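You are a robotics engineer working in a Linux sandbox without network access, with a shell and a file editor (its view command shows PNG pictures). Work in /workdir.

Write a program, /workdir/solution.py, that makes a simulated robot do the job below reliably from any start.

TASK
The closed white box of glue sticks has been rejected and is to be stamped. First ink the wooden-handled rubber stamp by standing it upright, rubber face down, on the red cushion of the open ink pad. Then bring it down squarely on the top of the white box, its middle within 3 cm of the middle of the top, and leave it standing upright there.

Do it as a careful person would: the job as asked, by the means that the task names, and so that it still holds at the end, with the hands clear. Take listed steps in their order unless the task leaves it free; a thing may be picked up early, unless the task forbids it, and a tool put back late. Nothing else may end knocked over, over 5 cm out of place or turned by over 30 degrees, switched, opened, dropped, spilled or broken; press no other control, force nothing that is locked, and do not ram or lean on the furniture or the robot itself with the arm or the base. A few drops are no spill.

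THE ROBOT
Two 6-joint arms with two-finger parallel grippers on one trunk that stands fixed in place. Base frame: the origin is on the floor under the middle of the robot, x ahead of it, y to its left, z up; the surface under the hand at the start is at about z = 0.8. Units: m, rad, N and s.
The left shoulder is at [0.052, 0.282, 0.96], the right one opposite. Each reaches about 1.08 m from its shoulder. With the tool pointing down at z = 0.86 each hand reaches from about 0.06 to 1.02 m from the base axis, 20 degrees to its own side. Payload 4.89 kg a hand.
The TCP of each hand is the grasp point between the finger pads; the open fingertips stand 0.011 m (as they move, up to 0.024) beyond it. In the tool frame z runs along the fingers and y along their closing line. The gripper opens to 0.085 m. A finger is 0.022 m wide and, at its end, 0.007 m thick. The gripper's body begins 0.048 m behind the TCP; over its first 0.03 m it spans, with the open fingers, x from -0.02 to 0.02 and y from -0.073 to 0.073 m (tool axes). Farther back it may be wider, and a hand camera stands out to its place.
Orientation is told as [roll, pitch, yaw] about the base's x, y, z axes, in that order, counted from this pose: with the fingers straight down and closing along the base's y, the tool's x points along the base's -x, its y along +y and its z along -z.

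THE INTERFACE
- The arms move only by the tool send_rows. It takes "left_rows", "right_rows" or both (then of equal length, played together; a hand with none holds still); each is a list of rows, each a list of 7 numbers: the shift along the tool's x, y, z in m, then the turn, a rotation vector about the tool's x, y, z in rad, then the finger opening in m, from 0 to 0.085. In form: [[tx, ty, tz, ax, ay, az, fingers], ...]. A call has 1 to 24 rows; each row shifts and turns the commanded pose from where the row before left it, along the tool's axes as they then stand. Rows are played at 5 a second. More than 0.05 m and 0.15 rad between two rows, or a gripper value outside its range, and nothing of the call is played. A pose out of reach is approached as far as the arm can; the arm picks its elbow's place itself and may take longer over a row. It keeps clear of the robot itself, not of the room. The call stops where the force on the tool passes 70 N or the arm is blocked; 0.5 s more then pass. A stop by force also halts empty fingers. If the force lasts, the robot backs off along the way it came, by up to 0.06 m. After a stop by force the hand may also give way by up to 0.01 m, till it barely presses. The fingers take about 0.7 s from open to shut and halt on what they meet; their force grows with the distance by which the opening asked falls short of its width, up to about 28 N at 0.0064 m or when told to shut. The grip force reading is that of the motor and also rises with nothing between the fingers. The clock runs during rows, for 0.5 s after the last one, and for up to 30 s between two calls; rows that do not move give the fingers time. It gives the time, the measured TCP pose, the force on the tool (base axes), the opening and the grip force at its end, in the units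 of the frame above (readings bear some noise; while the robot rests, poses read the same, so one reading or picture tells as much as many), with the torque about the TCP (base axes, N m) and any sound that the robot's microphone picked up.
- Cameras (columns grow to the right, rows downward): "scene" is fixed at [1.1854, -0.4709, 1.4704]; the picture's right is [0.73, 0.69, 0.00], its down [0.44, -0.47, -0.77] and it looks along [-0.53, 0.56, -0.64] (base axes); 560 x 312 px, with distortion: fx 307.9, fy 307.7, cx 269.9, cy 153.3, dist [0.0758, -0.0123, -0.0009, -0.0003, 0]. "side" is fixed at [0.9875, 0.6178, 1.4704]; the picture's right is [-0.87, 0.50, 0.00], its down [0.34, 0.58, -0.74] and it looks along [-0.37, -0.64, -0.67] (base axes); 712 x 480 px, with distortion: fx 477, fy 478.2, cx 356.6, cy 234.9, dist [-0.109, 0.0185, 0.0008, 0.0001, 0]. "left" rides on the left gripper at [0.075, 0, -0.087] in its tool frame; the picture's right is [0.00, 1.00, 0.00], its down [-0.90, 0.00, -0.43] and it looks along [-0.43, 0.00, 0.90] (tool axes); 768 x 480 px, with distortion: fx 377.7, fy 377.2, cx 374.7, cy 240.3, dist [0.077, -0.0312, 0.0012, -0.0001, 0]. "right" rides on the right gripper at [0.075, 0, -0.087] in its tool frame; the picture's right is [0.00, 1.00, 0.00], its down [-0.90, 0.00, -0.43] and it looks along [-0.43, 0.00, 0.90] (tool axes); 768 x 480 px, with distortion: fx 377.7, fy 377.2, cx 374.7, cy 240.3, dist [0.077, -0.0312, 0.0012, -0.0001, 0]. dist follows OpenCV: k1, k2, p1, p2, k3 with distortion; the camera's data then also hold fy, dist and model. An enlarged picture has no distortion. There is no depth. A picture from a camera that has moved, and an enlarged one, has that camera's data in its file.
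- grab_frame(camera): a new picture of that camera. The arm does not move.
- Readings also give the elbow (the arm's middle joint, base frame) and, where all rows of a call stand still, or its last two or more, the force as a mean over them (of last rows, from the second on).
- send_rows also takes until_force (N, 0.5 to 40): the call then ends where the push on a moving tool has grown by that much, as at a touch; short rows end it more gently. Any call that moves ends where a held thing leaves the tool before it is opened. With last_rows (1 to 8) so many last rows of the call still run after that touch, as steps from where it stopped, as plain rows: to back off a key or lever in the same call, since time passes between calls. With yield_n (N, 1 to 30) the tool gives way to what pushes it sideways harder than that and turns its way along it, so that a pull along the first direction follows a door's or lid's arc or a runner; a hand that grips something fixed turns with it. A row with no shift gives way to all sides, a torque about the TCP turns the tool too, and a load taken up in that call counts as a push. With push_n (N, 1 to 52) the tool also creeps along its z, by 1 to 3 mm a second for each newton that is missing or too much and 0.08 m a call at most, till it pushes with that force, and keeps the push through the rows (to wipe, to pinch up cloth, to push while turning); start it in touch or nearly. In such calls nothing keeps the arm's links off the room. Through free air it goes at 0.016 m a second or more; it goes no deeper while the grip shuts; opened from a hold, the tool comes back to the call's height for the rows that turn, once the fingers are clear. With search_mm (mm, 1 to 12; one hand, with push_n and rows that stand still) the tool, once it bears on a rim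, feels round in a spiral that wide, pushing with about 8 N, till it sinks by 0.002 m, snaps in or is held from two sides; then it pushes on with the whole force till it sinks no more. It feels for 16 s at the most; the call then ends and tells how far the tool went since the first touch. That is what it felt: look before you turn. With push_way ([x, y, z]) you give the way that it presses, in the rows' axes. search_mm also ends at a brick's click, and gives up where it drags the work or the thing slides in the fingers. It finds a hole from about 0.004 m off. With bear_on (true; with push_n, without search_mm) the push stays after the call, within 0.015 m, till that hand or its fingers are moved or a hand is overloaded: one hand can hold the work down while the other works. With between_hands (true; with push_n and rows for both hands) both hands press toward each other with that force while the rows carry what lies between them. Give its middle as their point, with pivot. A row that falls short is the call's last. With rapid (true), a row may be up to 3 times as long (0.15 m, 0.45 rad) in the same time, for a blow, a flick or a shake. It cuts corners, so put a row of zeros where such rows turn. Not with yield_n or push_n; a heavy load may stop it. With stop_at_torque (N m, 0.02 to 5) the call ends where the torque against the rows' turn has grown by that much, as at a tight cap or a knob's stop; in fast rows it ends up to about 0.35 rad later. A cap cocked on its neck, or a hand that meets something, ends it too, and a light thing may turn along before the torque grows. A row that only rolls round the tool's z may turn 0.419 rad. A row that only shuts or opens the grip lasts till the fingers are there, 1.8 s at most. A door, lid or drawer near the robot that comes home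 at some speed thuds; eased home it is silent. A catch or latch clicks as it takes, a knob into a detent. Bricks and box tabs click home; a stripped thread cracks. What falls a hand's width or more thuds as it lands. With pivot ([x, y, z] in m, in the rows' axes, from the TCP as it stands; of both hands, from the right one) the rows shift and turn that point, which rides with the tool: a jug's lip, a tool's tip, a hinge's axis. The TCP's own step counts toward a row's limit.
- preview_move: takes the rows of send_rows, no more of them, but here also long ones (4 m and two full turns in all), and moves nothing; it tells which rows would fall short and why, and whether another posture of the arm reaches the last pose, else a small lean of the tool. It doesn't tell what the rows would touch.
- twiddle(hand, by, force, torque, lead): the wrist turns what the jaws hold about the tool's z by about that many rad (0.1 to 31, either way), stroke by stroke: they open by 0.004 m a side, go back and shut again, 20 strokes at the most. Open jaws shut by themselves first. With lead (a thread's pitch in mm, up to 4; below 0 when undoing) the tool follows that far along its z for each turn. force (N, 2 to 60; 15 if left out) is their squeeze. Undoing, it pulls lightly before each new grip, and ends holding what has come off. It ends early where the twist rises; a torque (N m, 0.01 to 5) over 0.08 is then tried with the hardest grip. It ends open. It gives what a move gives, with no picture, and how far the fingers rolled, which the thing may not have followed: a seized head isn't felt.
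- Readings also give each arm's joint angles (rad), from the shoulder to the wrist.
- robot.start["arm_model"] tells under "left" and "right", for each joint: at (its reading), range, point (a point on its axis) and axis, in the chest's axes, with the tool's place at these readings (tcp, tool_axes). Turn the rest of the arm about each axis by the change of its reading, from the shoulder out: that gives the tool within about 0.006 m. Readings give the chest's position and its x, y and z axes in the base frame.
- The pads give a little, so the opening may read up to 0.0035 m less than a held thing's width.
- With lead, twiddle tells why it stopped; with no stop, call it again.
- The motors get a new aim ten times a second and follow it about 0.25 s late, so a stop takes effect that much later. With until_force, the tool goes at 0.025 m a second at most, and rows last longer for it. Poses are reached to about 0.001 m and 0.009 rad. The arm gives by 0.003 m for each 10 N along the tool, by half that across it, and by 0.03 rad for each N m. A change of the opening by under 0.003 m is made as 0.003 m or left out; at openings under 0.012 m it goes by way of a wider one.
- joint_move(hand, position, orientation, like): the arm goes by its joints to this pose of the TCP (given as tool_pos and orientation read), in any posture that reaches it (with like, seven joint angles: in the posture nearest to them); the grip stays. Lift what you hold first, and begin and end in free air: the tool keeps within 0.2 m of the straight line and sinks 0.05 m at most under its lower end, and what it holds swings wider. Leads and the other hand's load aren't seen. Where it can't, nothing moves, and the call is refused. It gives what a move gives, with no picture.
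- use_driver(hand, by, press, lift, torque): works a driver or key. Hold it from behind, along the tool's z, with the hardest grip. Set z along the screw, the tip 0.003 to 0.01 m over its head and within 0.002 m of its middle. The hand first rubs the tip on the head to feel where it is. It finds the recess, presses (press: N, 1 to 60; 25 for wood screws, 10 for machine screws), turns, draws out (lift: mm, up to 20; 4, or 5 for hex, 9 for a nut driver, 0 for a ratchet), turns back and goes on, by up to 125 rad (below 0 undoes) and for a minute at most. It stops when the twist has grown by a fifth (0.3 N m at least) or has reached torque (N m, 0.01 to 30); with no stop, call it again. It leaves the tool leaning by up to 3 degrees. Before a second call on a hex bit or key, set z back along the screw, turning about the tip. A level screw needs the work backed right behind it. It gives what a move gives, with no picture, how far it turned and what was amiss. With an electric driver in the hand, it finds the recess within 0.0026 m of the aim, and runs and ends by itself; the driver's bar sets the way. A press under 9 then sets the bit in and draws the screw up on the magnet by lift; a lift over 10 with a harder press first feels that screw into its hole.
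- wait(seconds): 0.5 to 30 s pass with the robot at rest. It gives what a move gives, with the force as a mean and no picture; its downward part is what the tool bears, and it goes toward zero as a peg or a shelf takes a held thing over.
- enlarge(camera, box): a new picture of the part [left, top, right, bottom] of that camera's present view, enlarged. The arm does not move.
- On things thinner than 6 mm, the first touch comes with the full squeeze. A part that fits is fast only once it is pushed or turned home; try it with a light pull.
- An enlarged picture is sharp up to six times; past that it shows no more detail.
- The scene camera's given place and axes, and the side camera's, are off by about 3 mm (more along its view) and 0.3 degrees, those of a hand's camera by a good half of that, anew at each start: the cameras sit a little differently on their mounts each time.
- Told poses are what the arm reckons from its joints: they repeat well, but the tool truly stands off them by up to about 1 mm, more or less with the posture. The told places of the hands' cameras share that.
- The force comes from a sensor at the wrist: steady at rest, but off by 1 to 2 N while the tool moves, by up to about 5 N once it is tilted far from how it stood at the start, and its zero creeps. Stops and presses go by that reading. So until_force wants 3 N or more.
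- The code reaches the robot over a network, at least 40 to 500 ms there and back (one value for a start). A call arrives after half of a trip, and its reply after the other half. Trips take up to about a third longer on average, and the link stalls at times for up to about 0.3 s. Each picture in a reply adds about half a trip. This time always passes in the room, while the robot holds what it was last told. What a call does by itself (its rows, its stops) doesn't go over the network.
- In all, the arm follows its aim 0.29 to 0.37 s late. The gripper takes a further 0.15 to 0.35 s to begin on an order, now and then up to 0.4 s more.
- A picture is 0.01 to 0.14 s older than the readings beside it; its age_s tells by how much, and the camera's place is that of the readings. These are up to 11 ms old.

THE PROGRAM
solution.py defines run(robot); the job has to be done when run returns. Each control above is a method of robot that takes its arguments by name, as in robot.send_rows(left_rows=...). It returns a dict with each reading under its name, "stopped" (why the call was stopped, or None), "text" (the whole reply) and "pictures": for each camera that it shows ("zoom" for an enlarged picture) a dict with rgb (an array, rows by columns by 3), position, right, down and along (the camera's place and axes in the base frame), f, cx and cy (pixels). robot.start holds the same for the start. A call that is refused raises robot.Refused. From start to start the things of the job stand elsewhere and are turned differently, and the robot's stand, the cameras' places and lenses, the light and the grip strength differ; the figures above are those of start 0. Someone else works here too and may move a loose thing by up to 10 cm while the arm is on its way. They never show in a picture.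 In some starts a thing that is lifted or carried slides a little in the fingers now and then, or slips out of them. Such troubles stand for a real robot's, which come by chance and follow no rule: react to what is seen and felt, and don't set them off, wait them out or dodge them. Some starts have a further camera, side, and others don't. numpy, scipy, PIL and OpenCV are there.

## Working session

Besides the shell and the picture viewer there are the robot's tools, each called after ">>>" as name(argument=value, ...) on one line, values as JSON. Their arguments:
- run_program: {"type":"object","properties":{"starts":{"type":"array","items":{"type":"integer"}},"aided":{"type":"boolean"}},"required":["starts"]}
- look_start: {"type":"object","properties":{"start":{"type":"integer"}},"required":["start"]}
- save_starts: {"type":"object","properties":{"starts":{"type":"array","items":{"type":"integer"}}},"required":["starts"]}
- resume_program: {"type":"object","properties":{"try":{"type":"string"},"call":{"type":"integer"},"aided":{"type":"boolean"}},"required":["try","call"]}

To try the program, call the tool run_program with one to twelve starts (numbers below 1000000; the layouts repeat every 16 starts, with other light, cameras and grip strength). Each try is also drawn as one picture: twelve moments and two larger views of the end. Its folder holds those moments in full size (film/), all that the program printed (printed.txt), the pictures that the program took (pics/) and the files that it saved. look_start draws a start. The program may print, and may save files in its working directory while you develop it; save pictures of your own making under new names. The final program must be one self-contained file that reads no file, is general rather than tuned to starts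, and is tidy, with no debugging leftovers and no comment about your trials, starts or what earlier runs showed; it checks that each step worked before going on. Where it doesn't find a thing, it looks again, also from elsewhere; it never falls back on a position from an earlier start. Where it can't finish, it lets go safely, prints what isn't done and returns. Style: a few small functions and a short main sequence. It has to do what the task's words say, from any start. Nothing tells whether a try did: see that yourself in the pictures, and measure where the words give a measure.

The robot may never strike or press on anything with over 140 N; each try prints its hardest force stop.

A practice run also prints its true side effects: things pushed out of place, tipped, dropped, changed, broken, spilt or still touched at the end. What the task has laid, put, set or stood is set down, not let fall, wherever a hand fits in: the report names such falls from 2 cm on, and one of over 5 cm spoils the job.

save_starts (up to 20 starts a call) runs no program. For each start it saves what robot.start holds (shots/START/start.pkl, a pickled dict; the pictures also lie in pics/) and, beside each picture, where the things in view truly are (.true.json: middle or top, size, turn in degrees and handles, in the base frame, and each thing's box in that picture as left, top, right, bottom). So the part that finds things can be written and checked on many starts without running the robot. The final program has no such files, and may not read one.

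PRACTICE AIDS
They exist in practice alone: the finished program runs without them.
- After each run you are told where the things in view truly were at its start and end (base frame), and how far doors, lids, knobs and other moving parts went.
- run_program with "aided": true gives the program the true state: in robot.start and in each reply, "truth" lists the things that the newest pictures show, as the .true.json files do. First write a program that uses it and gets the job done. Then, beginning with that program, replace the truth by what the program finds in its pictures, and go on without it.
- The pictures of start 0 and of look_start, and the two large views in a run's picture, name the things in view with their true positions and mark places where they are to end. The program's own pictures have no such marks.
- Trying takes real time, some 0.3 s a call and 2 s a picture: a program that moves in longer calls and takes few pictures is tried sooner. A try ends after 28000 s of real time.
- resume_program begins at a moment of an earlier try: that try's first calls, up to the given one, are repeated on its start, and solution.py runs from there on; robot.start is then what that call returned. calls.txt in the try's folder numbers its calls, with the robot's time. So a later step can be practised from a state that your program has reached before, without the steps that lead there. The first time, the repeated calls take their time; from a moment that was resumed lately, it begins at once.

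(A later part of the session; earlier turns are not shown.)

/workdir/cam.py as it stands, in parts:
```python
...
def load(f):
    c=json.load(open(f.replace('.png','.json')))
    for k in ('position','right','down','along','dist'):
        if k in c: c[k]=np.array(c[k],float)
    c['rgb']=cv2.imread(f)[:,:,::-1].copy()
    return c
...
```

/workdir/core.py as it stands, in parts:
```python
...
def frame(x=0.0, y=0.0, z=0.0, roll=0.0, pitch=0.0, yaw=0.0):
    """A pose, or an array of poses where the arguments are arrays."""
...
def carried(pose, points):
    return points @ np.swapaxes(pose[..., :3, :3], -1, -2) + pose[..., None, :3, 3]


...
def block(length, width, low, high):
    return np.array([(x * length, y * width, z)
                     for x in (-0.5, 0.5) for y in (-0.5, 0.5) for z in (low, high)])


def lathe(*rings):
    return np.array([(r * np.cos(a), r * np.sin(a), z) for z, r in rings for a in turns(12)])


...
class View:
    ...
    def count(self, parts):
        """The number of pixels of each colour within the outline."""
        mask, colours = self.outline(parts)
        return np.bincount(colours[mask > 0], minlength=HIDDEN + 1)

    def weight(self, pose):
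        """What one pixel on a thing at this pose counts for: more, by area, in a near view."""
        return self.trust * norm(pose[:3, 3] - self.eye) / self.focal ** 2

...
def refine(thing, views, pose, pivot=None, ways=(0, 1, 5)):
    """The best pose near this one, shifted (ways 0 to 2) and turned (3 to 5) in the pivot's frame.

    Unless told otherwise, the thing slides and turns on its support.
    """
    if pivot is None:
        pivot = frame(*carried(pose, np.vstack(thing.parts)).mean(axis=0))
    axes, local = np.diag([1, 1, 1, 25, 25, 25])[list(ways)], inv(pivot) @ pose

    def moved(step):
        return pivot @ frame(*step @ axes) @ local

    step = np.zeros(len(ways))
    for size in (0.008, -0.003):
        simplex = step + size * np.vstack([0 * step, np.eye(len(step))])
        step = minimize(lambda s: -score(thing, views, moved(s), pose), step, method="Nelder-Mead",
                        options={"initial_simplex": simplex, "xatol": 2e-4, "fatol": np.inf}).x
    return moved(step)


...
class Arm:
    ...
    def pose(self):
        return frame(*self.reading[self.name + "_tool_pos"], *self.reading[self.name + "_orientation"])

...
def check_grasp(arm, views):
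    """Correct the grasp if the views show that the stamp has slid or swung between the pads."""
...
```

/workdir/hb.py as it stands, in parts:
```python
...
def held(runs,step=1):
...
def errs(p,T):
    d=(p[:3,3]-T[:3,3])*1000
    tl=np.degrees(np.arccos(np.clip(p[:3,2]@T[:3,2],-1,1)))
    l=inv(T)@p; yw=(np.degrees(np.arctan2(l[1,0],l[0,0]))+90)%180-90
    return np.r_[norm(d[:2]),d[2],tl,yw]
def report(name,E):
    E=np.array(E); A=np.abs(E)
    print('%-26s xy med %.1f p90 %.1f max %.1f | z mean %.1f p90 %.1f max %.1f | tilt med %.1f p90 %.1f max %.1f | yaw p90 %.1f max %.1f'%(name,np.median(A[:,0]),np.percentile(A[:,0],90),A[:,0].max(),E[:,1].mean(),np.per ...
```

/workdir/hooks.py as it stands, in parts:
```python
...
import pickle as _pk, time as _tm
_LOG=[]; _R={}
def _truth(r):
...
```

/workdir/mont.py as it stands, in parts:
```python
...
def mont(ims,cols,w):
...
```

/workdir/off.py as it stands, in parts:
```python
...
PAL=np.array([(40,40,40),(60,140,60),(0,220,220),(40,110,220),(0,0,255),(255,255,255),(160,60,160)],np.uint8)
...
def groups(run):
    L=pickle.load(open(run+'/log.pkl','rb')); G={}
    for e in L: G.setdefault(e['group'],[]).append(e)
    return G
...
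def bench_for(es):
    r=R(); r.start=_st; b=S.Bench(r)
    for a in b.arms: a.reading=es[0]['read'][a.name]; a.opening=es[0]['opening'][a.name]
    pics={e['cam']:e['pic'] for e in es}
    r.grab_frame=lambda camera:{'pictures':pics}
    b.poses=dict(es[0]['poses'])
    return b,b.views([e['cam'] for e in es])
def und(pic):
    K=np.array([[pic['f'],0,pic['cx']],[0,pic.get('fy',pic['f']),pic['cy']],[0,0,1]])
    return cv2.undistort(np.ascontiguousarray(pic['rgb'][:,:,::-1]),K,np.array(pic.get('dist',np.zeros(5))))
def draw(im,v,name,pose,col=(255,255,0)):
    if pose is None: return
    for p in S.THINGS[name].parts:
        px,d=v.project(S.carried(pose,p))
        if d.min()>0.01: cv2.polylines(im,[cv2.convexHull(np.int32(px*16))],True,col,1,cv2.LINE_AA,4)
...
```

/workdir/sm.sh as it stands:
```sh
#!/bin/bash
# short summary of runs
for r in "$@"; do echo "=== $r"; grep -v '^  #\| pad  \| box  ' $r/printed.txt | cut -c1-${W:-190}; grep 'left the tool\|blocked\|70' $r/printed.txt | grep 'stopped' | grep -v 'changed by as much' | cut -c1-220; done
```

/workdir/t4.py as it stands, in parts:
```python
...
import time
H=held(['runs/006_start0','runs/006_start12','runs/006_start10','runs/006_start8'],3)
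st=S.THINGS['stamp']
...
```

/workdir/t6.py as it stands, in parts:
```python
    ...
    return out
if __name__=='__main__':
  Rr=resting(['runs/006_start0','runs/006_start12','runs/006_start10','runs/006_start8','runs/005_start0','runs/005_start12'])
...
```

```bash
cd /workdir; ./sm.sh runs/007_start3; sed -i 's/^_LOG=\[\]; _R={}/_LOG=[]; _R={}\n_F=[]; _print=print\ndef print(*a):\n    _F.append(" ".join(map(str,a)))\n    if str(a[0]).startswith(("Done","Not done")): _print(*a)/; s/^    finally: _pk.dump(_LOG,open(.log.pkl.,.wb.))/    finally: _pk.dump(_LOG,open("log.pkl","wb")); open("dev.txt","w").write("\\n".join(_F)+"\\n")/' hooks.py; head -8 hooks.py; tail -3 hooks.py; sed -i 's#\$r/printed.txt#$f#g; s#do echo "=== \$r";#do f=$r/dev.txt; [ -f $f ] || f=$r/printed.txt; echo "=== $r";#' sm.sh; cat sm.sh; du -sh runs; df -h . | tail -1
```

```text
=== runs/007_start3
   g1 stamp (0.9050 0.0945 0.8000 yaw 90.8 tilt 0.0) m=0.91 0.7s ERR [ 1.  -1.5  0. ] mm yaw 0.8 truetilt 0
PLAN pad -> True left cost 0.23 pick [ 0.905  0.095  0.856  0.    -0.175 -0.785] put [ 0.741  0.049  0.87   0.    -0.175  0.186] slack [0.05 0.17] room [0.026 0.041] 0.2s
   g2 stamp (0.9034 0.0945 0.8000 yaw 88.2 tilt 0.0) m=0.96 0.0s ERR [-0.6 -1.5  0. ] mm yaw -1.8 truetilt 0
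   g3 stamp (0.9038 0.0940 0.8000 yaw 89.1 tilt 0.0) m=0.96 0.0s ERR [-0.2 -2.   0. ] mm yaw -0.9 truetilt 0
   g4 stamp (0.9042 0.0939 0.8000 yaw 89.4 tilt 0.0) m=0.96 0.0s ERR [ 0.2 -2.1  0. ] mm yaw -0.6 truetilt 0
STEP take True
   g5 HELD  (0.7413 0.0489 0.8446 yaw 146.6 tilt 0.1) m=0.92 (0.92) ERR [1.3 0.9 0.6] mm yaw 0.6 truetilt 0 
   g6 HELD  (0.7408 0.0496 0.8288 yaw 146.6 tilt 0.1) m=0.93 (0.93) ERR [ 0.8  0.6 -0.2] mm yaw 0.6 truetilt 0 
STEP touch True
   g7 HELD  (0.7408 0.0495 0.8142 yaw 146.6 tilt 0.1) m=0.88 (0.88) ERR [0.8 0.5 0.2] mm yaw 0.6 truetilt 0 
STEP put True
STEP press True
   g8 stamp (0.7401 0.0467 0.8140 yaw 147.6 tilt 0.0) m=0.88 0.0s ERR [ 0.1 -2.3  0. ] mm yaw 1.6 truetilt 0
STEP stands_on True
PLAN box -> True right cost 0.32 pick [ 0.74   0.047  0.87   0.    -0.262  0.524] put [ 0.913 -0.062  0.916  0.    -0.262  0.471] slack [0.152 0.044] room [0.037 0.041] 0.5s
   g9 stamp (0.7423 0.0517 0.8140 yaw 145.3 tilt 0.0) m=0.88 0.0s ERR [2.3 2.7 0. ] mm yaw -0.7 truetilt 0
   g10 stamp (0.7429 0.0524 0.8140 yaw 144.5 tilt 0.0) m=0.90 0.0s ERR [2.9 3.4 0. ] mm yaw -1.5 truetilt 0
   g11 stamp (0.7434 0.0526 0.8140 yaw 145.3 tilt 0.0) m=0.91 0.0s ERR [3.4 3.6 0. ] mm yaw -0.7 truetilt 0
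STEP take True
   g12 HELD* (0.9082 -0.0645 0.8891 yaw 144.3 tilt 0.1) m=0.88 (0.82) ERR [ 0.3 -0.5  3.1] mm yaw -1.7 truetilt 1 | prior ERR [4.6 1.9 3.6] mm yaw -1.7 truetilt 1
   g13 HELD  (0.9128 -0.0621 0.8748 yaw 144.7 tilt 0.1) m=0.89 (0.89) ERR [-0.1 -0.   2.8] mm yaw -2.3 truetilt 1 
STEP touch True
   g14 HELD* (0.9115 -0.0593 0.8646 yaw 144.4 tilt 6.6) m=0.93 (0.84) ERR [-3.  -0.9  4.3] mm yaw -2.6 truetilt 0 | prior ERR [ 0.  -0.4 -0.9] mm yaw -2.1 truetilt 0
   g15 HELD  (0.8999 -0.0630 0.8891 yaw 144.4 tilt 0.1) m=0.92 (0.92) ERR [-2.1 -0.   4.1] mm yaw -2.6 truetilt 6 
   g16 HELD  (0.8985 -0.0646 0.8752 yaw 144.3 tilt 0.0) m=0.93 (0.93) ERR [-2.5 -0.6  4.2] mm yaw -2.7 truetilt 6 
STEP touch True
   g17 HELD  (0.8990 -0.0639 0.8654 yaw 144.3 tilt 0.1) m=0.93 (0.93) ERR [-2.   0.1  4.4] mm yaw -2.7 truetilt 7 
STEP put True
STEP press False
   g18 stamp (0.8972 -0.0691 0.8600 yaw 149.1 tilt 0.0) m=0.92 0.0s ERR [ 0.2 -1.1  0. ] mm yaw 2.1 truetilt 0
PLAN box -> True right cost 0.31 pick [ 0.897 -0.069  0.916  0.    -0.262  0.262] put [ 0.913 -0.061  0.916 -0.    -0.262  0.181] slack [0.06  0.042] room [0.041 0.041] 0.3s
   g19 stamp (0.9001 -0.0651 0.8600 yaw 144.7 tilt 0.0) m=0.91 0.0s ERR [3.1 2.9 0. ] mm yaw -2.3 truetilt 0
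   g20 stamp (0.9004 -0.0644 0.8600 yaw 144.7 tilt 0.0) m=0.92 0.0s ERR [3.4 3.6 0. ] mm yaw -2.3 truetilt 0
   g21 stamp (0.9012 -0.0648 0.8600 yaw 145.6 tilt 0.0) m=0.92 0.0s ERR [4.2 3.2 0. ] mm yaw -1.4 truetilt 0
STEP take True
   g22 HELD* (0.9096 -0.0587 0.8825 yaw 146.5 tilt 10.0) m=0.91 (0.82) ERR [-4.1 -1.3  6.9] mm yaw 1.5 truetilt 0 | prior ERR [ 4.9 -0.4  0.2] mm yaw -0.3 truetilt 0
   g23 HELD  (0.8994 -0.0639 0.8896 yaw 174.2 tilt 0.3) m=0.91 (0.91) ERR [-2.4 -1.9  6.6] mm yaw 2.2 truetilt 10 
   g24 HELD  (0.8983 -0.0641 0.8756 yaw 174.5 tilt 0.3) m=0.91 (0.91) ERR [-2.7 -1.9  7.6] mm yaw 2.5 truetilt 10 
STEP touch True
   g25 HELD  (0.8982 -0.0642 0.8676 yaw 174.6 tilt 0.3) m=0.92 (0.92) ERR [-3.8 -2.   5.6] mm yaw 2.6 truetilt 9 
STEP put True
STEP press True
   g26 stamp (0.9004 -0.0683 0.8600 yaw 173.3 tilt 0.0) m=0.93 0.0s ERR [ 0.4 -0.3  0. ] mm yaw 1.3 truetilt 0
STEP stands_on True
Done: the stamp is inked and stands on the white box.


# ================= development hooks
import pickle as _pk, time as _tm
_LOG=[]; _R={}
_F=[]; _print=print
def print(*a):
    _F.append(" ".join(map(str,a)))
def run(robot):
    try: _run(_Rob(robot))
    finally: _pk.dump(_LOG,open("log.pkl","wb")); open("dev.txt","w").write("\n".join(_F)+"\n")
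#!/bin/bash
# short summary of runs
for r in "$@"; do f=$r/dev.txt; [ -f $f ] || f=$r/printed.txt; echo "=== $r"; grep -v '^  #\| pad  \| box  ' $f | cut -c1-${W:-190}; grep 'left the tool\|blocked\|70' $f | grep 'stopped' | grep -v 'changed by as much' | cut -c1-220; done
1.6G	runs
/dev/vda        252G  3.3G   78G   5% /
```

```bash
cd /workdir && grep -n "push_n" runs/007*/printed.txt | cut -c1-200 | awk '{print $1,$2,$3,$4,$17,$18,$19,$20}' | head -30; grep -n -B4 "STEP press False" runs/007_start3/printed.txt | cut -c1-200; grep -h "HELD\*" runs/007*/printed.txt | cut -c1-200
cat > t1.py <<'E'
from hb import *
ims=[]
for run,g in (('runs/007_start3',13),('runs/007_start3',14),('runs/007_start3',22),('runs/007_start4',14)):
    es=groups(run)[g]; b,vs=bench_for(es)
    hand=[e for e in es if 'hand' in e][0]
    i=['left','right'].index(hand['hand']); arm=b.arms[i]; v=vs[i]
    im=und(es[i]['pic']); lab=PAL[v.colours]
    arm.grasp=hand['grasp']; p=arm.pose@np.linalg.inv(hand['grasp'])
    draw(lab,v,'stamp',p)
    S.check_grasp(arm,vs)
    draw(lab,v,'stamp',arm.pose@inv(arm.grasp),(255,0,0))
    ims+=[im[100:,150:620],lab[100:,150:620]]
cv2.imwrite('v/a.png',mont(ims,4,470))
E
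python3 t1.py
```

```text
runs/007_start1/printed.txt:35: #26 t=46.8 l [-2.3, 1.1, 9.3] w
runs/007_start1/printed.txt:73: #53 t=95.1 r [-0.3, -0.5, 6.6] w
runs/007_start10/printed.txt:35: #26 t=36.7 l [-3.0, 0.8, 7.4] w
runs/007_start10/printed.txt:73: #53 t=75.4 r [-0.3, 2.0, 7.4] w
runs/007_start11/printed.txt:36: #27 t=40.0 l [-1.4, 1.5, 7.8] w
runs/007_start11/printed.txt:75: #55 t=82.8 r [-1.4, -1.1, 6.4] w
runs/007_start13/printed.txt:36: #27 t=42.6 l [-0.9, 0.6, 6.3] w
runs/007_start13/printed.txt:76: #56 t=87.9 r [-1.2, -0.4, 6.6] w
runs/007_start2/printed.txt:36: #27 t=44.1 l [-0.3, 0.6, 6.7] w
runs/007_start2/printed.txt:74: #54 t=87.5 r [-0.2, -0.2, 7.0] w
runs/007_start3/printed.txt:35: #26 t=42.7 l [0.1, 0.0, 6.0] w
runs/007_start3/printed.txt:86: #62 t=95.3 r [-0.2, 1.2, 1.5] w
runs/007_start3/printed.txt:127: #92 t=137.4 r [-1.5, 0.3, 7.9] w
runs/007_start4/printed.txt:35: #26 t=40.0 l [0.9, 1.7, 7.7] w
runs/007_start4/printed.txt:73: #53 t=82.5 r [0.6, 1.1, 6.6] w
runs/007_start5/printed.txt:37: #28 t=50.2 l [-1.5, 0.7, 6.8] w
runs/007_start5/printed.txt:75: #55 t=94.7 r [-0.3, -0.2, 6.5] w
runs/007_start6/printed.txt:35: #26 t=40.7 l [0.0, 1.1, 8.1] w
runs/007_start6/printed.txt:73: #53 t=83.0 r [-0.6, 1.3, 6.7] w
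runs/007_start7/printed.txt:35: #26 t=40.7 l [-1.0, -0.4, 6.8] w
runs/007_start7/printed.txt:73: #53 t=82.9 r [-1.3, 0.1, 7.3] w
runs/007_start8/printed.txt:35: #26 t=47.2 l [0.3, -0.3, 5.8] w
runs/007_start8/printed.txt:74: #54 t=97.4 r [-0.6, -1.8, 7.6] w
runs/007_start9/printed.txt:35: #26 t=42.7 l [0.9, -2.5, 8.1] w
runs/007_start9/printed.txt:74: #54 t=88.7 r [-0.7, -2.0, 7.0] w
83-   g17 pad   (0.7428 0.0503 0.8140 yaw 147.0 tilt 0.0) m=0.86 0.0s ERR [2.8 0.3 0. ] mm yaw 1.0 truetilt None
84-   g17 box   (0.9150 -0.0575 0.8600 yaw 144.6 tilt 0.0) m=0.90 0.1s ERR [2.  3.5 0. ] mm yaw -0.4 truetilt 0
85-STEP put True
86-  #62 t=95.3 r n=6 {'push_n': 8.0} pos [0.9058, -0.0599, 0.9083] ori [-0.052, -0.157, 0.53] F [-0.2, 1.2, 1.5] w 0.0337 el 0.52 j6 -0.27 
87:STEP press False
   g7 HELD* (0.7787 -0.0031 0.8190 yaw 125.5 tilt 7.1) m=0.94 (0.87) ERR [-3.9  0.5  3.7] mm yaw -1.5 truetilt 3 | prior ERR [-1.  -1.1 -0.5] mm yaw -1.2 truetilt 3
   g12 HELD* (0.9503 -0.0836 0.8960 yaw 113.0 tilt 2.0) m=0.88 (0.82) ERR [-0.5  0.8  5. ] mm yaw 5.0 truetilt 5 | prior ERR [ 5.9  2.6 -0.9] mm yaw -1.9 truetilt 5
   g7 HELD* (0.9618 0.0283 0.8150 yaw 113.7 tilt 0.2) m=0.84 (0.79) ERR [0.6 0.2 1. ] mm yaw 1.7 truetilt 0 | prior ERR [-5.6 -0.6 -0.3] mm yaw 1.7 truetilt 0
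   g12 HELD* (0.9959 -0.1536 0.8925 yaw 109.8 tilt 4.2) m=0.87 (0.80) ERR [ 0.7 -1.   1.4] mm yaw -4.2 truetilt 0 | prior ERR [ 3.5  2.5 -0.2] mm yaw 0.5 truetilt 0
   g12 HELD* (0.9283 -0.0860 0.8959 yaw -79.3 tilt 8.6) m=0.92 (0.81) ERR [-0.3 -0.1  1.4] mm yaw -0.3 truetilt 9 | prior ERR [ 1.9  3.5 -2.8] mm yaw 1.0 truetilt 9
   g5 HELD* (0.7809 0.2236 0.8460 yaw 16.5 tilt 8.1) m=0.93 (0.87) ERR [-2.4  5.8  1.6] mm yaw 0.5 truetilt 0 | prior ERR [ 0.1  3.1 -0.3] mm yaw -0.1 truetilt 0
   g12 HELD* (0.9063 -0.1309 0.8933 yaw 23.0 tilt 0.2) m=0.85 (0.81) ERR [-2.6 -3.1  4.3] mm yaw -4.0 truetilt 0 | prior ERR [ 1.6  1.2 -0.1] mm yaw -4.0 truetilt 0
   g14 HELD* (0.9096 -0.1268 0.8641 yaw 23.0 tilt 0.3) m=0.87 (0.82) ERR [-2.5 -3.7  4.1] mm yaw -4.0 truetilt 0 | prior ERR [-2.1 -3.2  0.2] mm yaw -4.0 truetilt 0
   g12 HELD* (0.9082 -0.0645 0.8891 yaw 144.3 tilt 0.1) m=0.88 (0.82) ERR [ 0.3 -0.5  3.1] mm yaw -1.7 truetilt 1 | prior ERR [4.6 1.9 3.6] mm yaw -1.7 truetilt 1
   g14 HELD* (0.9115 -0.0593 0.8646 yaw 144.4 tilt 6.6) m=0.93 (0.84) ERR [-3.  -0.9  4.3] mm yaw -2.6 truetilt 0 | prior ERR [ 0.  -0.4 -0.9] mm yaw -2.1 truetilt 0
   g22 HELD* (0.9096 -0.0587 0.8825 yaw 146.5 tilt 10.0) m=0.91 (0.82) ERR [-4.1 -1.3  6.9] mm yaw 1.5 truetilt 0 | prior ERR [ 4.9 -0.4  0.2] mm yaw -0.3 truetilt 0
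   g14 HELD* (0.9634 -0.1701 0.8617 yaw 63.8 tilt 4.1) m=0.87 (0.82) ERR [-10.3   2.7   1.6] mm yaw 2.8 truetilt 0 | prior ERR [-1.8  1.1 -0.3] mm yaw -0.6 truetilt 0
   g5 HELD* (0.8117 0.1401 0.8477 yaw 85.3 tilt 2.7) m=0.96 (0.89) ERR [-1.4  0.3  2.7] mm yaw -0.7 truetilt 3 | prior ERR [ 0.9 -1.5 -0.7] mm yaw -0.1 truetilt 3
   g12 HELD* (0.9154 -0.1244 0.8954 yaw 80.0 tilt 0.3) m=0.90 (0.85) ERR [-2.8 -0.5  4.4] mm yaw -3.0 truetilt 3 | prior ERR [ 1.7  1.6 -0.4] mm yaw -3.0 truetilt 3
```

View /workdir/v/a.png

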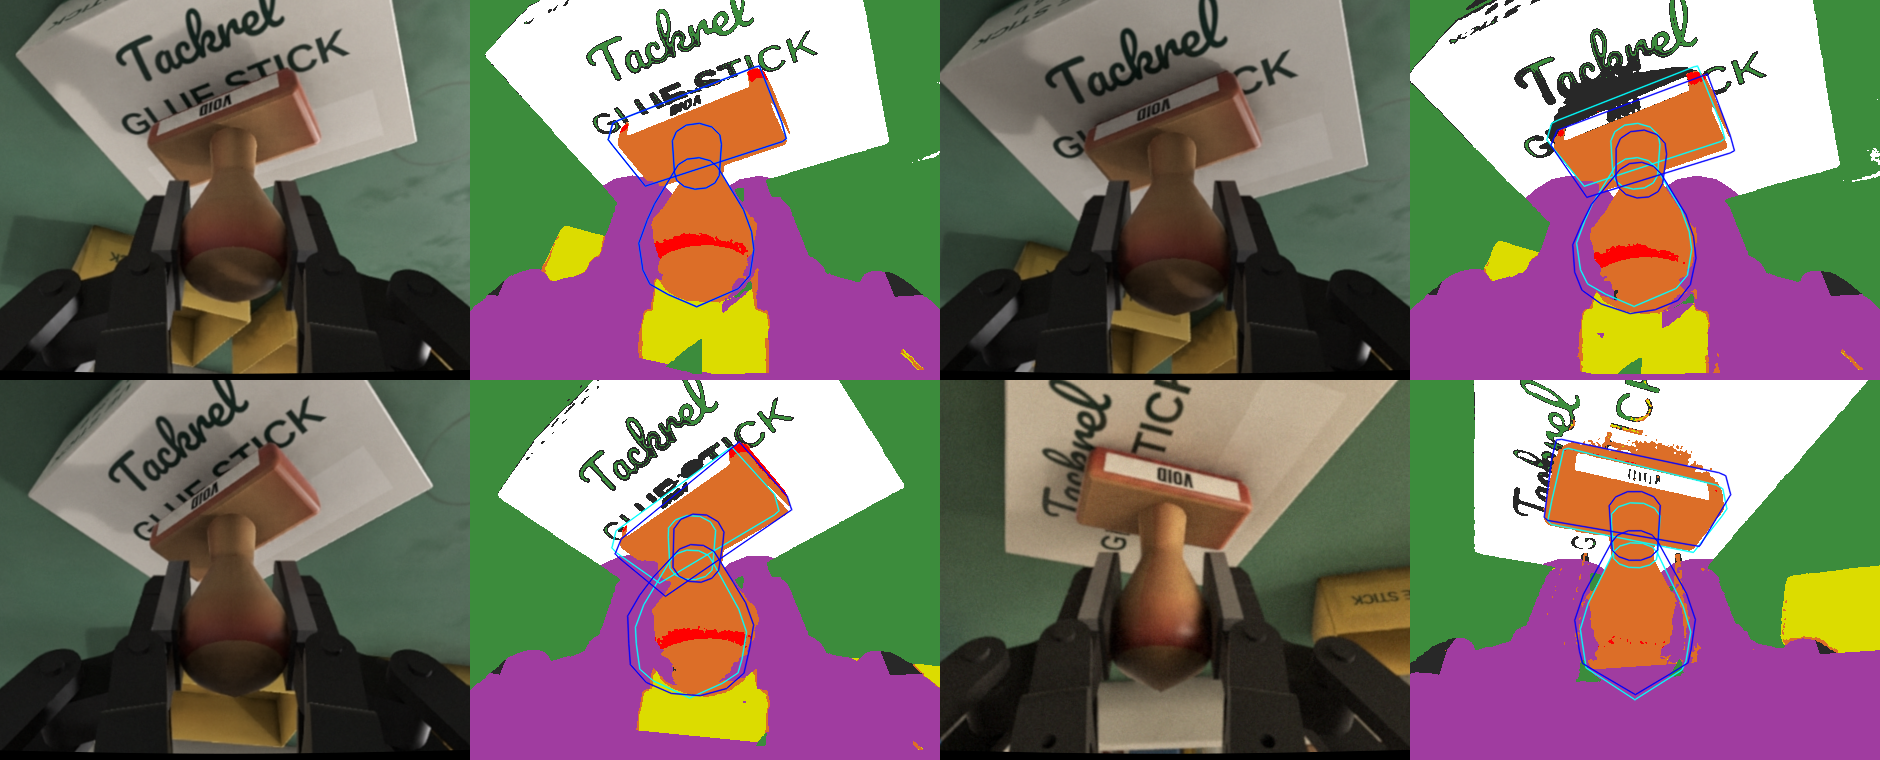

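```bash
cd /workdir && cat > mkheld.py <<'E'
from hb import *
import pickle
runs=sorted(glob.glob('runs/007*'))+['runs/006_start0','runs/006_start12']
H=held(runs)
last=None
for h in H:
    if last is None or last['run']!=h['run'] or h['g']!=last['g']+1: g0=h['grasp']
    h['prior']=h['arm'].pose@inv(g0); h['hand']=h['arm'].pose; last=h
for h in H: h.pop('arm')
pickle.dump(H,open('held.pkl','wb')); print(len(H))
report('prior',[errs(h['prior'],h['true']) for h in H])
E
python3 mkheld.py; cat > t8.py <<'E'
from hb import *
import pickle,sys
from scipy.optimize import minimize
H=pickle.load(open('held.pkl','rb'))
def model(L=0.060,W=0.027,z0=0.002,z1=0.0175,rn=0.0075):
    return [np.vstack([S.block(L-0.003,W-0.003,z0,z1),S.block(L,W,z0+0.003,z1-0.0025)]),S.lathe((0.017,rn+0.0015),(0.033,rn)),S.lathe((0.033,rn),(0.053,0.0145),(S.KNOB,0.016),(0.069,0.014),(0.078,0))]
def mkscore(parts,votes,label,views,near,W=0.028):
    votes=np.array(votes,float); extra=np.zeros(7); extra[[S.OTHER,S.WHITE]]=-votes[[S.OTHER,S.WHITE]]
    ws=[v.weight(near) for v in views]
    def sc(p):
        P=[S.carried(p,q) for q in parts]; s=0
        for v,w in zip(views,ws):
            s+=w*(v.count(P)@votes)
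            if label:
                side=np.sign((v.eye-p[:3,3])@p[:3,1])
                s+=w*(v.count([S.carried(p,S.block(0.05,0,0.004,0.016)+(0,side*W/2,0))])@extra)
        return s
    return sc
def fit(h,p,parts,votes,label,lam,ways=(0,2,3,4,5),own=False):
    views=[h['views'][h['i']]] if own else h['views']
    sc=mkscore(parts,votes,label,views,p)
    pv=h['hand'].copy(); pv[:3,3]=(p@S.frame(z=S.KNOB))[:3,3]
    axes=np.diag([1,1,1,25,25,25])[list(ways)]; local=inv(pv)@p
    mv=lambda s:pv@S.frame(*s@axes)@local
    full=sum(v.weight(p)*v.count([S.carried(p,q) for q in parts]).sum() for v in views)
    step=np.zeros(len(ways))
    for size in (0.008,-0.003):
        sx=step+size*np.vstack([0*step,np.eye(len(step))])
        step=minimize(lambda s:-sc(mv(s))/full+lam*norm(s)/0.01,step,method='Nelder-Mead',options={'initial_simplex':sx,'xatol':2e-4,'fatol':np.inf}).x
    return mv(step)
def piv(h,a):
    pv=h['hand'].copy(); pv[:3,3]=(h['prior']@S.frame(z=S.KNOB))[:3,3]
    return pv@S.frame(pitch=a)@inv(pv)@h['prior']
CASES=(('real',lambda h:h['prior']),('slid',lambda h:S.frame(z=0.010)@h['prior']),('piv+',lambda h:piv(h,0.22)),('piv-',lambda h:piv(h,-0.22)))
def test(name,cases=CASES,step=1,**k):
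    for pn,f in cases: report(name+' '+pn,[errs(fit(h,f(h),**k),h['true']) for h in H[::step]])
if __name__=='__main__':
    M=model(); M2=model(0.062,0.028)
    loose=(-0.1,-1,-1,1,-0.6,-0.1,0); strict=(-0.7,-1,-1,1,-0.3,-1,0)
    if sys.argv[1]=='a':
        test('loose',CASES[:2],parts=M,votes=loose,label=False,lam=0)
        test('loose lam.03',CASES[:2],parts=M,votes=loose,label=False,lam=0.03)
        test('loose M2 lam.03',CASES[:2],parts=M2,votes=loose,label=False,lam=0.03)
    else:
        test('strict',CASES[:2],parts=M,votes=strict,label=True,lam=0)
        test('strict M2',CASES[:2],parts=M2,votes=strict,label=True,lam=0)
        test('strict M2 lam.03',CASES[:2],parts=M2,votes=strict,label=True,lam=0.03)
E
(python3 t8.py a > o1.txt &  python3 t8.py b > o2.txt; wait); cat o1.txt o2.txt
```

```text
85
prior                      xy med 2.4 p90 5.6 max 10.4 | z mean -0.3 p90 1.3 max 4.2 | tilt med 0.3 p90 3.8 max 9.1 | yaw p90 3.1 max 4.0
loose real                 xy med 2.5 p90 4.8 max 7.9 | z mean 1.4 p90 4.7 max 7.5 | tilt med 2.4 p90 7.0 max 10.2 | yaw p90 3.2 max 4.9
loose slid                 xy med 2.5 p90 5.2 max 14.7 | z mean 1.7 p90 5.1 max 8.2 | tilt med 3.7 p90 8.4 max 10.4 | yaw p90 3.7 max 13.1
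loose lam.03 real          xy med 2.2 p90 4.1 max 6.8 | z mean 0.6 p90 2.7 max 4.2 | tilt med 1.8 p90 3.6 max 7.3 | yaw p90 2.5 max 4.1
loose lam.03 slid          xy med 2.8 p90 6.6 max 13.6 | z mean 2.5 p90 4.8 max 7.9 | tilt med 2.7 p90 5.4 max 8.1 | yaw p90 2.4 max 4.3
loose M2 lam.03 real       xy med 2.2 p90 4.1 max 4.9 | z mean 0.0 p90 2.4 max 3.7 | tilt med 1.6 p90 3.5 max 5.9 | yaw p90 2.2 max 3.6
loose M2 lam.03 slid       xy med 2.8 p90 4.6 max 10.5 | z mean 1.8 p90 4.1 max 7.7 | tilt med 2.7 p90 5.6 max 8.9 | yaw p90 2.4 max 4.6
strict real                xy med 2.4 p90 4.4 max 7.9 | z mean 0.5 p90 3.6 max 5.1 | tilt med 2.6 p90 4.6 max 9.4 | yaw p90 2.7 max 5.7
strict slid                xy med 2.6 p90 4.7 max 10.6 | z mean 0.8 p90 3.9 max 8.0 | tilt med 2.8 p90 6.2 max 9.6 | yaw p90 3.9 max 7.8
strict M2 real             xy med 2.2 p90 3.9 max 6.0 | z mean -0.4 p90 3.3 max 4.1 | tilt med 2.0 p90 3.9 max 10.0 | yaw p90 2.5 max 4.6
strict M2 slid             xy med 2.3 p90 4.5 max 8.2 | z mean -0.3 p90 4.3 max 6.2 | tilt med 2.7 p90 5.4 max 10.4 | yaw p90 3.4 max 7.4
strict M2 lam.03 real      xy med 2.1 p90 3.7 max 6.1 | z mean -0.4 p90 2.6 max 3.8 | tilt med 1.6 p90 3.4 max 6.3 | yaw p90 2.2 max 2.8
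strict M2 lam.03 slid      xy med 2.2 p90 4.5 max 6.6 | z mean 0.9 p90 3.5 max 7.2 | tilt med 2.4 p90 5.1 max 8.0 | yaw p90 2.1 max 5.5
```

```bash
cd /workdir && python3 - <<'E'
s=open('t8.py').read()
s=s.replace("ways=(0,2,3,4,5),own=False):","ways=(0,2,3,4,5),own=False,wt=(1,1,1,1,1),l1=False):")
s=s.replace("""    pv=h['hand'].copy(); pv[:3,3]=(p@S.frame(z=S.KNOB))[:3,3]
    axes""","""    pv=S.frame(*(p@S.frame(z=S.KNOB))[:3,3],yaw=np.arctan2(-h['hand'][0,1],h['hand'][1,1]))
    axes""")
s=s.replace("lam*norm(s)/0.01","lam*norm(s*wt,1 if l1 else 2)/0.01")
a=s.index("    if sys.argv[1]=='a':")
s=s[:a]+'''    mid=(-0.25,-1,-1,1,-0.4,-0.25,0)
    if sys.argv[1]=='a':
        test('loose .04 z.2',parts=M2,votes=loose,label=False,lam=0.04,wt=(1,.2,1,1,1))
        test('loose .07 z.2',parts=M2,votes=loose,label=False,lam=0.07,wt=(1,.2,.7,.7,.7))
        test('mid .05 z.2',parts=M2,votes=mid,label=False,lam=0.05,wt=(1,.2,.8,.8,.8))
    else:
        test('strict .05 z.2',parts=M2,votes=strict,label=True,lam=0.05,wt=(1,.2,1,1,1))
        test('strict .08 z.2',parts=M2,votes=strict,label=True,lam=0.08,wt=(1,.2,.8,.8,.8))
'''
open('t8.py','w').write(s)
E
(python3 t8.py a > o1.txt &  python3 t8.py b > o2.txt; wait); cat o1.txt o2.txt
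```

```text
loose .04 z.2 real         xy med 2.0 p90 3.9 max 4.9 | z mean 0.1 p90 2.7 max 3.7 | tilt med 1.5 p90 3.3 max 5.4 | yaw p90 2.3 max 4.0
loose .04 z.2 slid         xy med 2.3 p90 4.0 max 5.8 | z mean 0.3 p90 2.9 max 4.6 | tilt med 1.7 p90 3.5 max 6.1 | yaw p90 2.1 max 3.0
loose .04 z.2 piv+         xy med 3.1 p90 6.3 max 13.7 | z mean 0.7 p90 4.1 max 6.1 | tilt med 3.8 p90 7.5 max 11.0 | yaw p90 2.3 max 3.5
loose .04 z.2 piv-         xy med 3.1 p90 6.5 max 7.9 | z mean 0.5 p90 3.6 max 4.9 | tilt med 5.1 p90 8.1 max 12.2 | yaw p90 2.1 max 3.6
loose .07 z.2 real         xy med 2.1 p90 4.6 max 5.4 | z mean -0.2 p90 2.3 max 3.4 | tilt med 1.5 p90 3.4 max 5.4 | yaw p90 2.2 max 4.0
loose .07 z.2 slid         xy med 2.1 p90 4.1 max 5.1 | z mean 0.3 p90 2.7 max 4.4 | tilt med 1.8 p90 3.6 max 6.0 | yaw p90 2.3 max 3.0
loose .07 z.2 piv+         xy med 2.9 p90 7.5 max 14.0 | z mean 0.8 p90 3.9 max 6.9 | tilt med 4.3 p90 9.0 max 11.2 | yaw p90 2.5 max 3.4
loose .07 z.2 piv-         xy med 3.7 p90 7.2 max 10.6 | z mean -0.1 p90 3.3 max 5.0 | tilt med 5.1 p90 7.6 max 12.4 | yaw p90 1.9 max 4.4
mid .05 z.2 real           xy med 2.0 p90 4.4 max 5.6 | z mean -0.2 p90 2.5 max 3.6 | tilt med 1.6 p90 3.4 max 6.2 | yaw p90 2.0 max 3.5
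mid .05 z.2 slid           xy med 2.5 p90 4.0 max 5.9 | z mean 0.0 p90 2.9 max 4.4 | tilt med 1.9 p90 4.0 max 6.1 | yaw p90 2.0 max 3.1
mid .05 z.2 piv+           xy med 2.6 p90 5.1 max 11.3 | z mean 0.3 p90 3.5 max 6.3 | tilt med 3.3 p90 7.3 max 9.3 | yaw p90 2.2 max 3.3
mid .05 z.2 piv-           xy med 4.1 p90 6.8 max 9.0 | z mean 0.2 p90 3.5 max 4.6 | tilt med 5.2 p90 7.5 max 12.2 | yaw p90 2.5 max 4.1
strict .05 z.2 real        xy med 1.9 p90 3.9 max 6.4 | z mean -0.5 p90 2.7 max 3.6 | tilt med 1.6 p90 3.7 max 5.5 | yaw p90 1.8 max 3.6
strict .05 z.2 slid        xy med 2.1 p90 4.0 max 6.1 | z mean -0.3 p90 3.0 max 4.6 | tilt med 1.6 p90 3.9 max 5.5 | yaw p90 1.8 max 3.1
strict .05 z.2 piv+        xy med 2.2 p90 4.5 max 8.2 | z mean -0.3 p90 3.8 max 5.4 | tilt med 3.5 p90 6.2 max 10.6 | yaw p90 2.0 max 3.3
strict .05 z.2 piv-        xy med 2.8 p90 5.4 max 9.7 | z mean -0.4 p90 3.5 max 5.1 | tilt med 3.9 p90 6.4 max 9.8 | yaw p90 2.2 max 4.3
strict .08 z.2 real        xy med 1.9 p90 4.0 max 6.4 | z mean -0.6 p90 2.5 max 3.8 | tilt med 1.5 p90 3.8 max 5.3 | yaw p90 1.9 max 3.4
strict .08 z.2 slid        xy med 2.0 p90 3.9 max 6.4 | z mean -0.4 p90 2.6 max 3.8 | tilt med 1.7 p90 3.8 max 5.5 | yaw p90 1.8 max 3.2
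strict .08 z.2 piv+        xy med 2.7 p90 5.4 max 11.8 | z mean 0.2 p90 3.5 max 6.0 | tilt med 4.2 p90 8.2 max 10.0 | yaw p90 2.2 max 3.3
strict .08 z.2 piv-        xy med 3.2 p90 5.6 max 8.9 | z mean -0.7 p90 3.3 max 5.6 | tilt med 4.3 p90 6.8 max 9.9 | yaw p90 2.3 max 3.7
```

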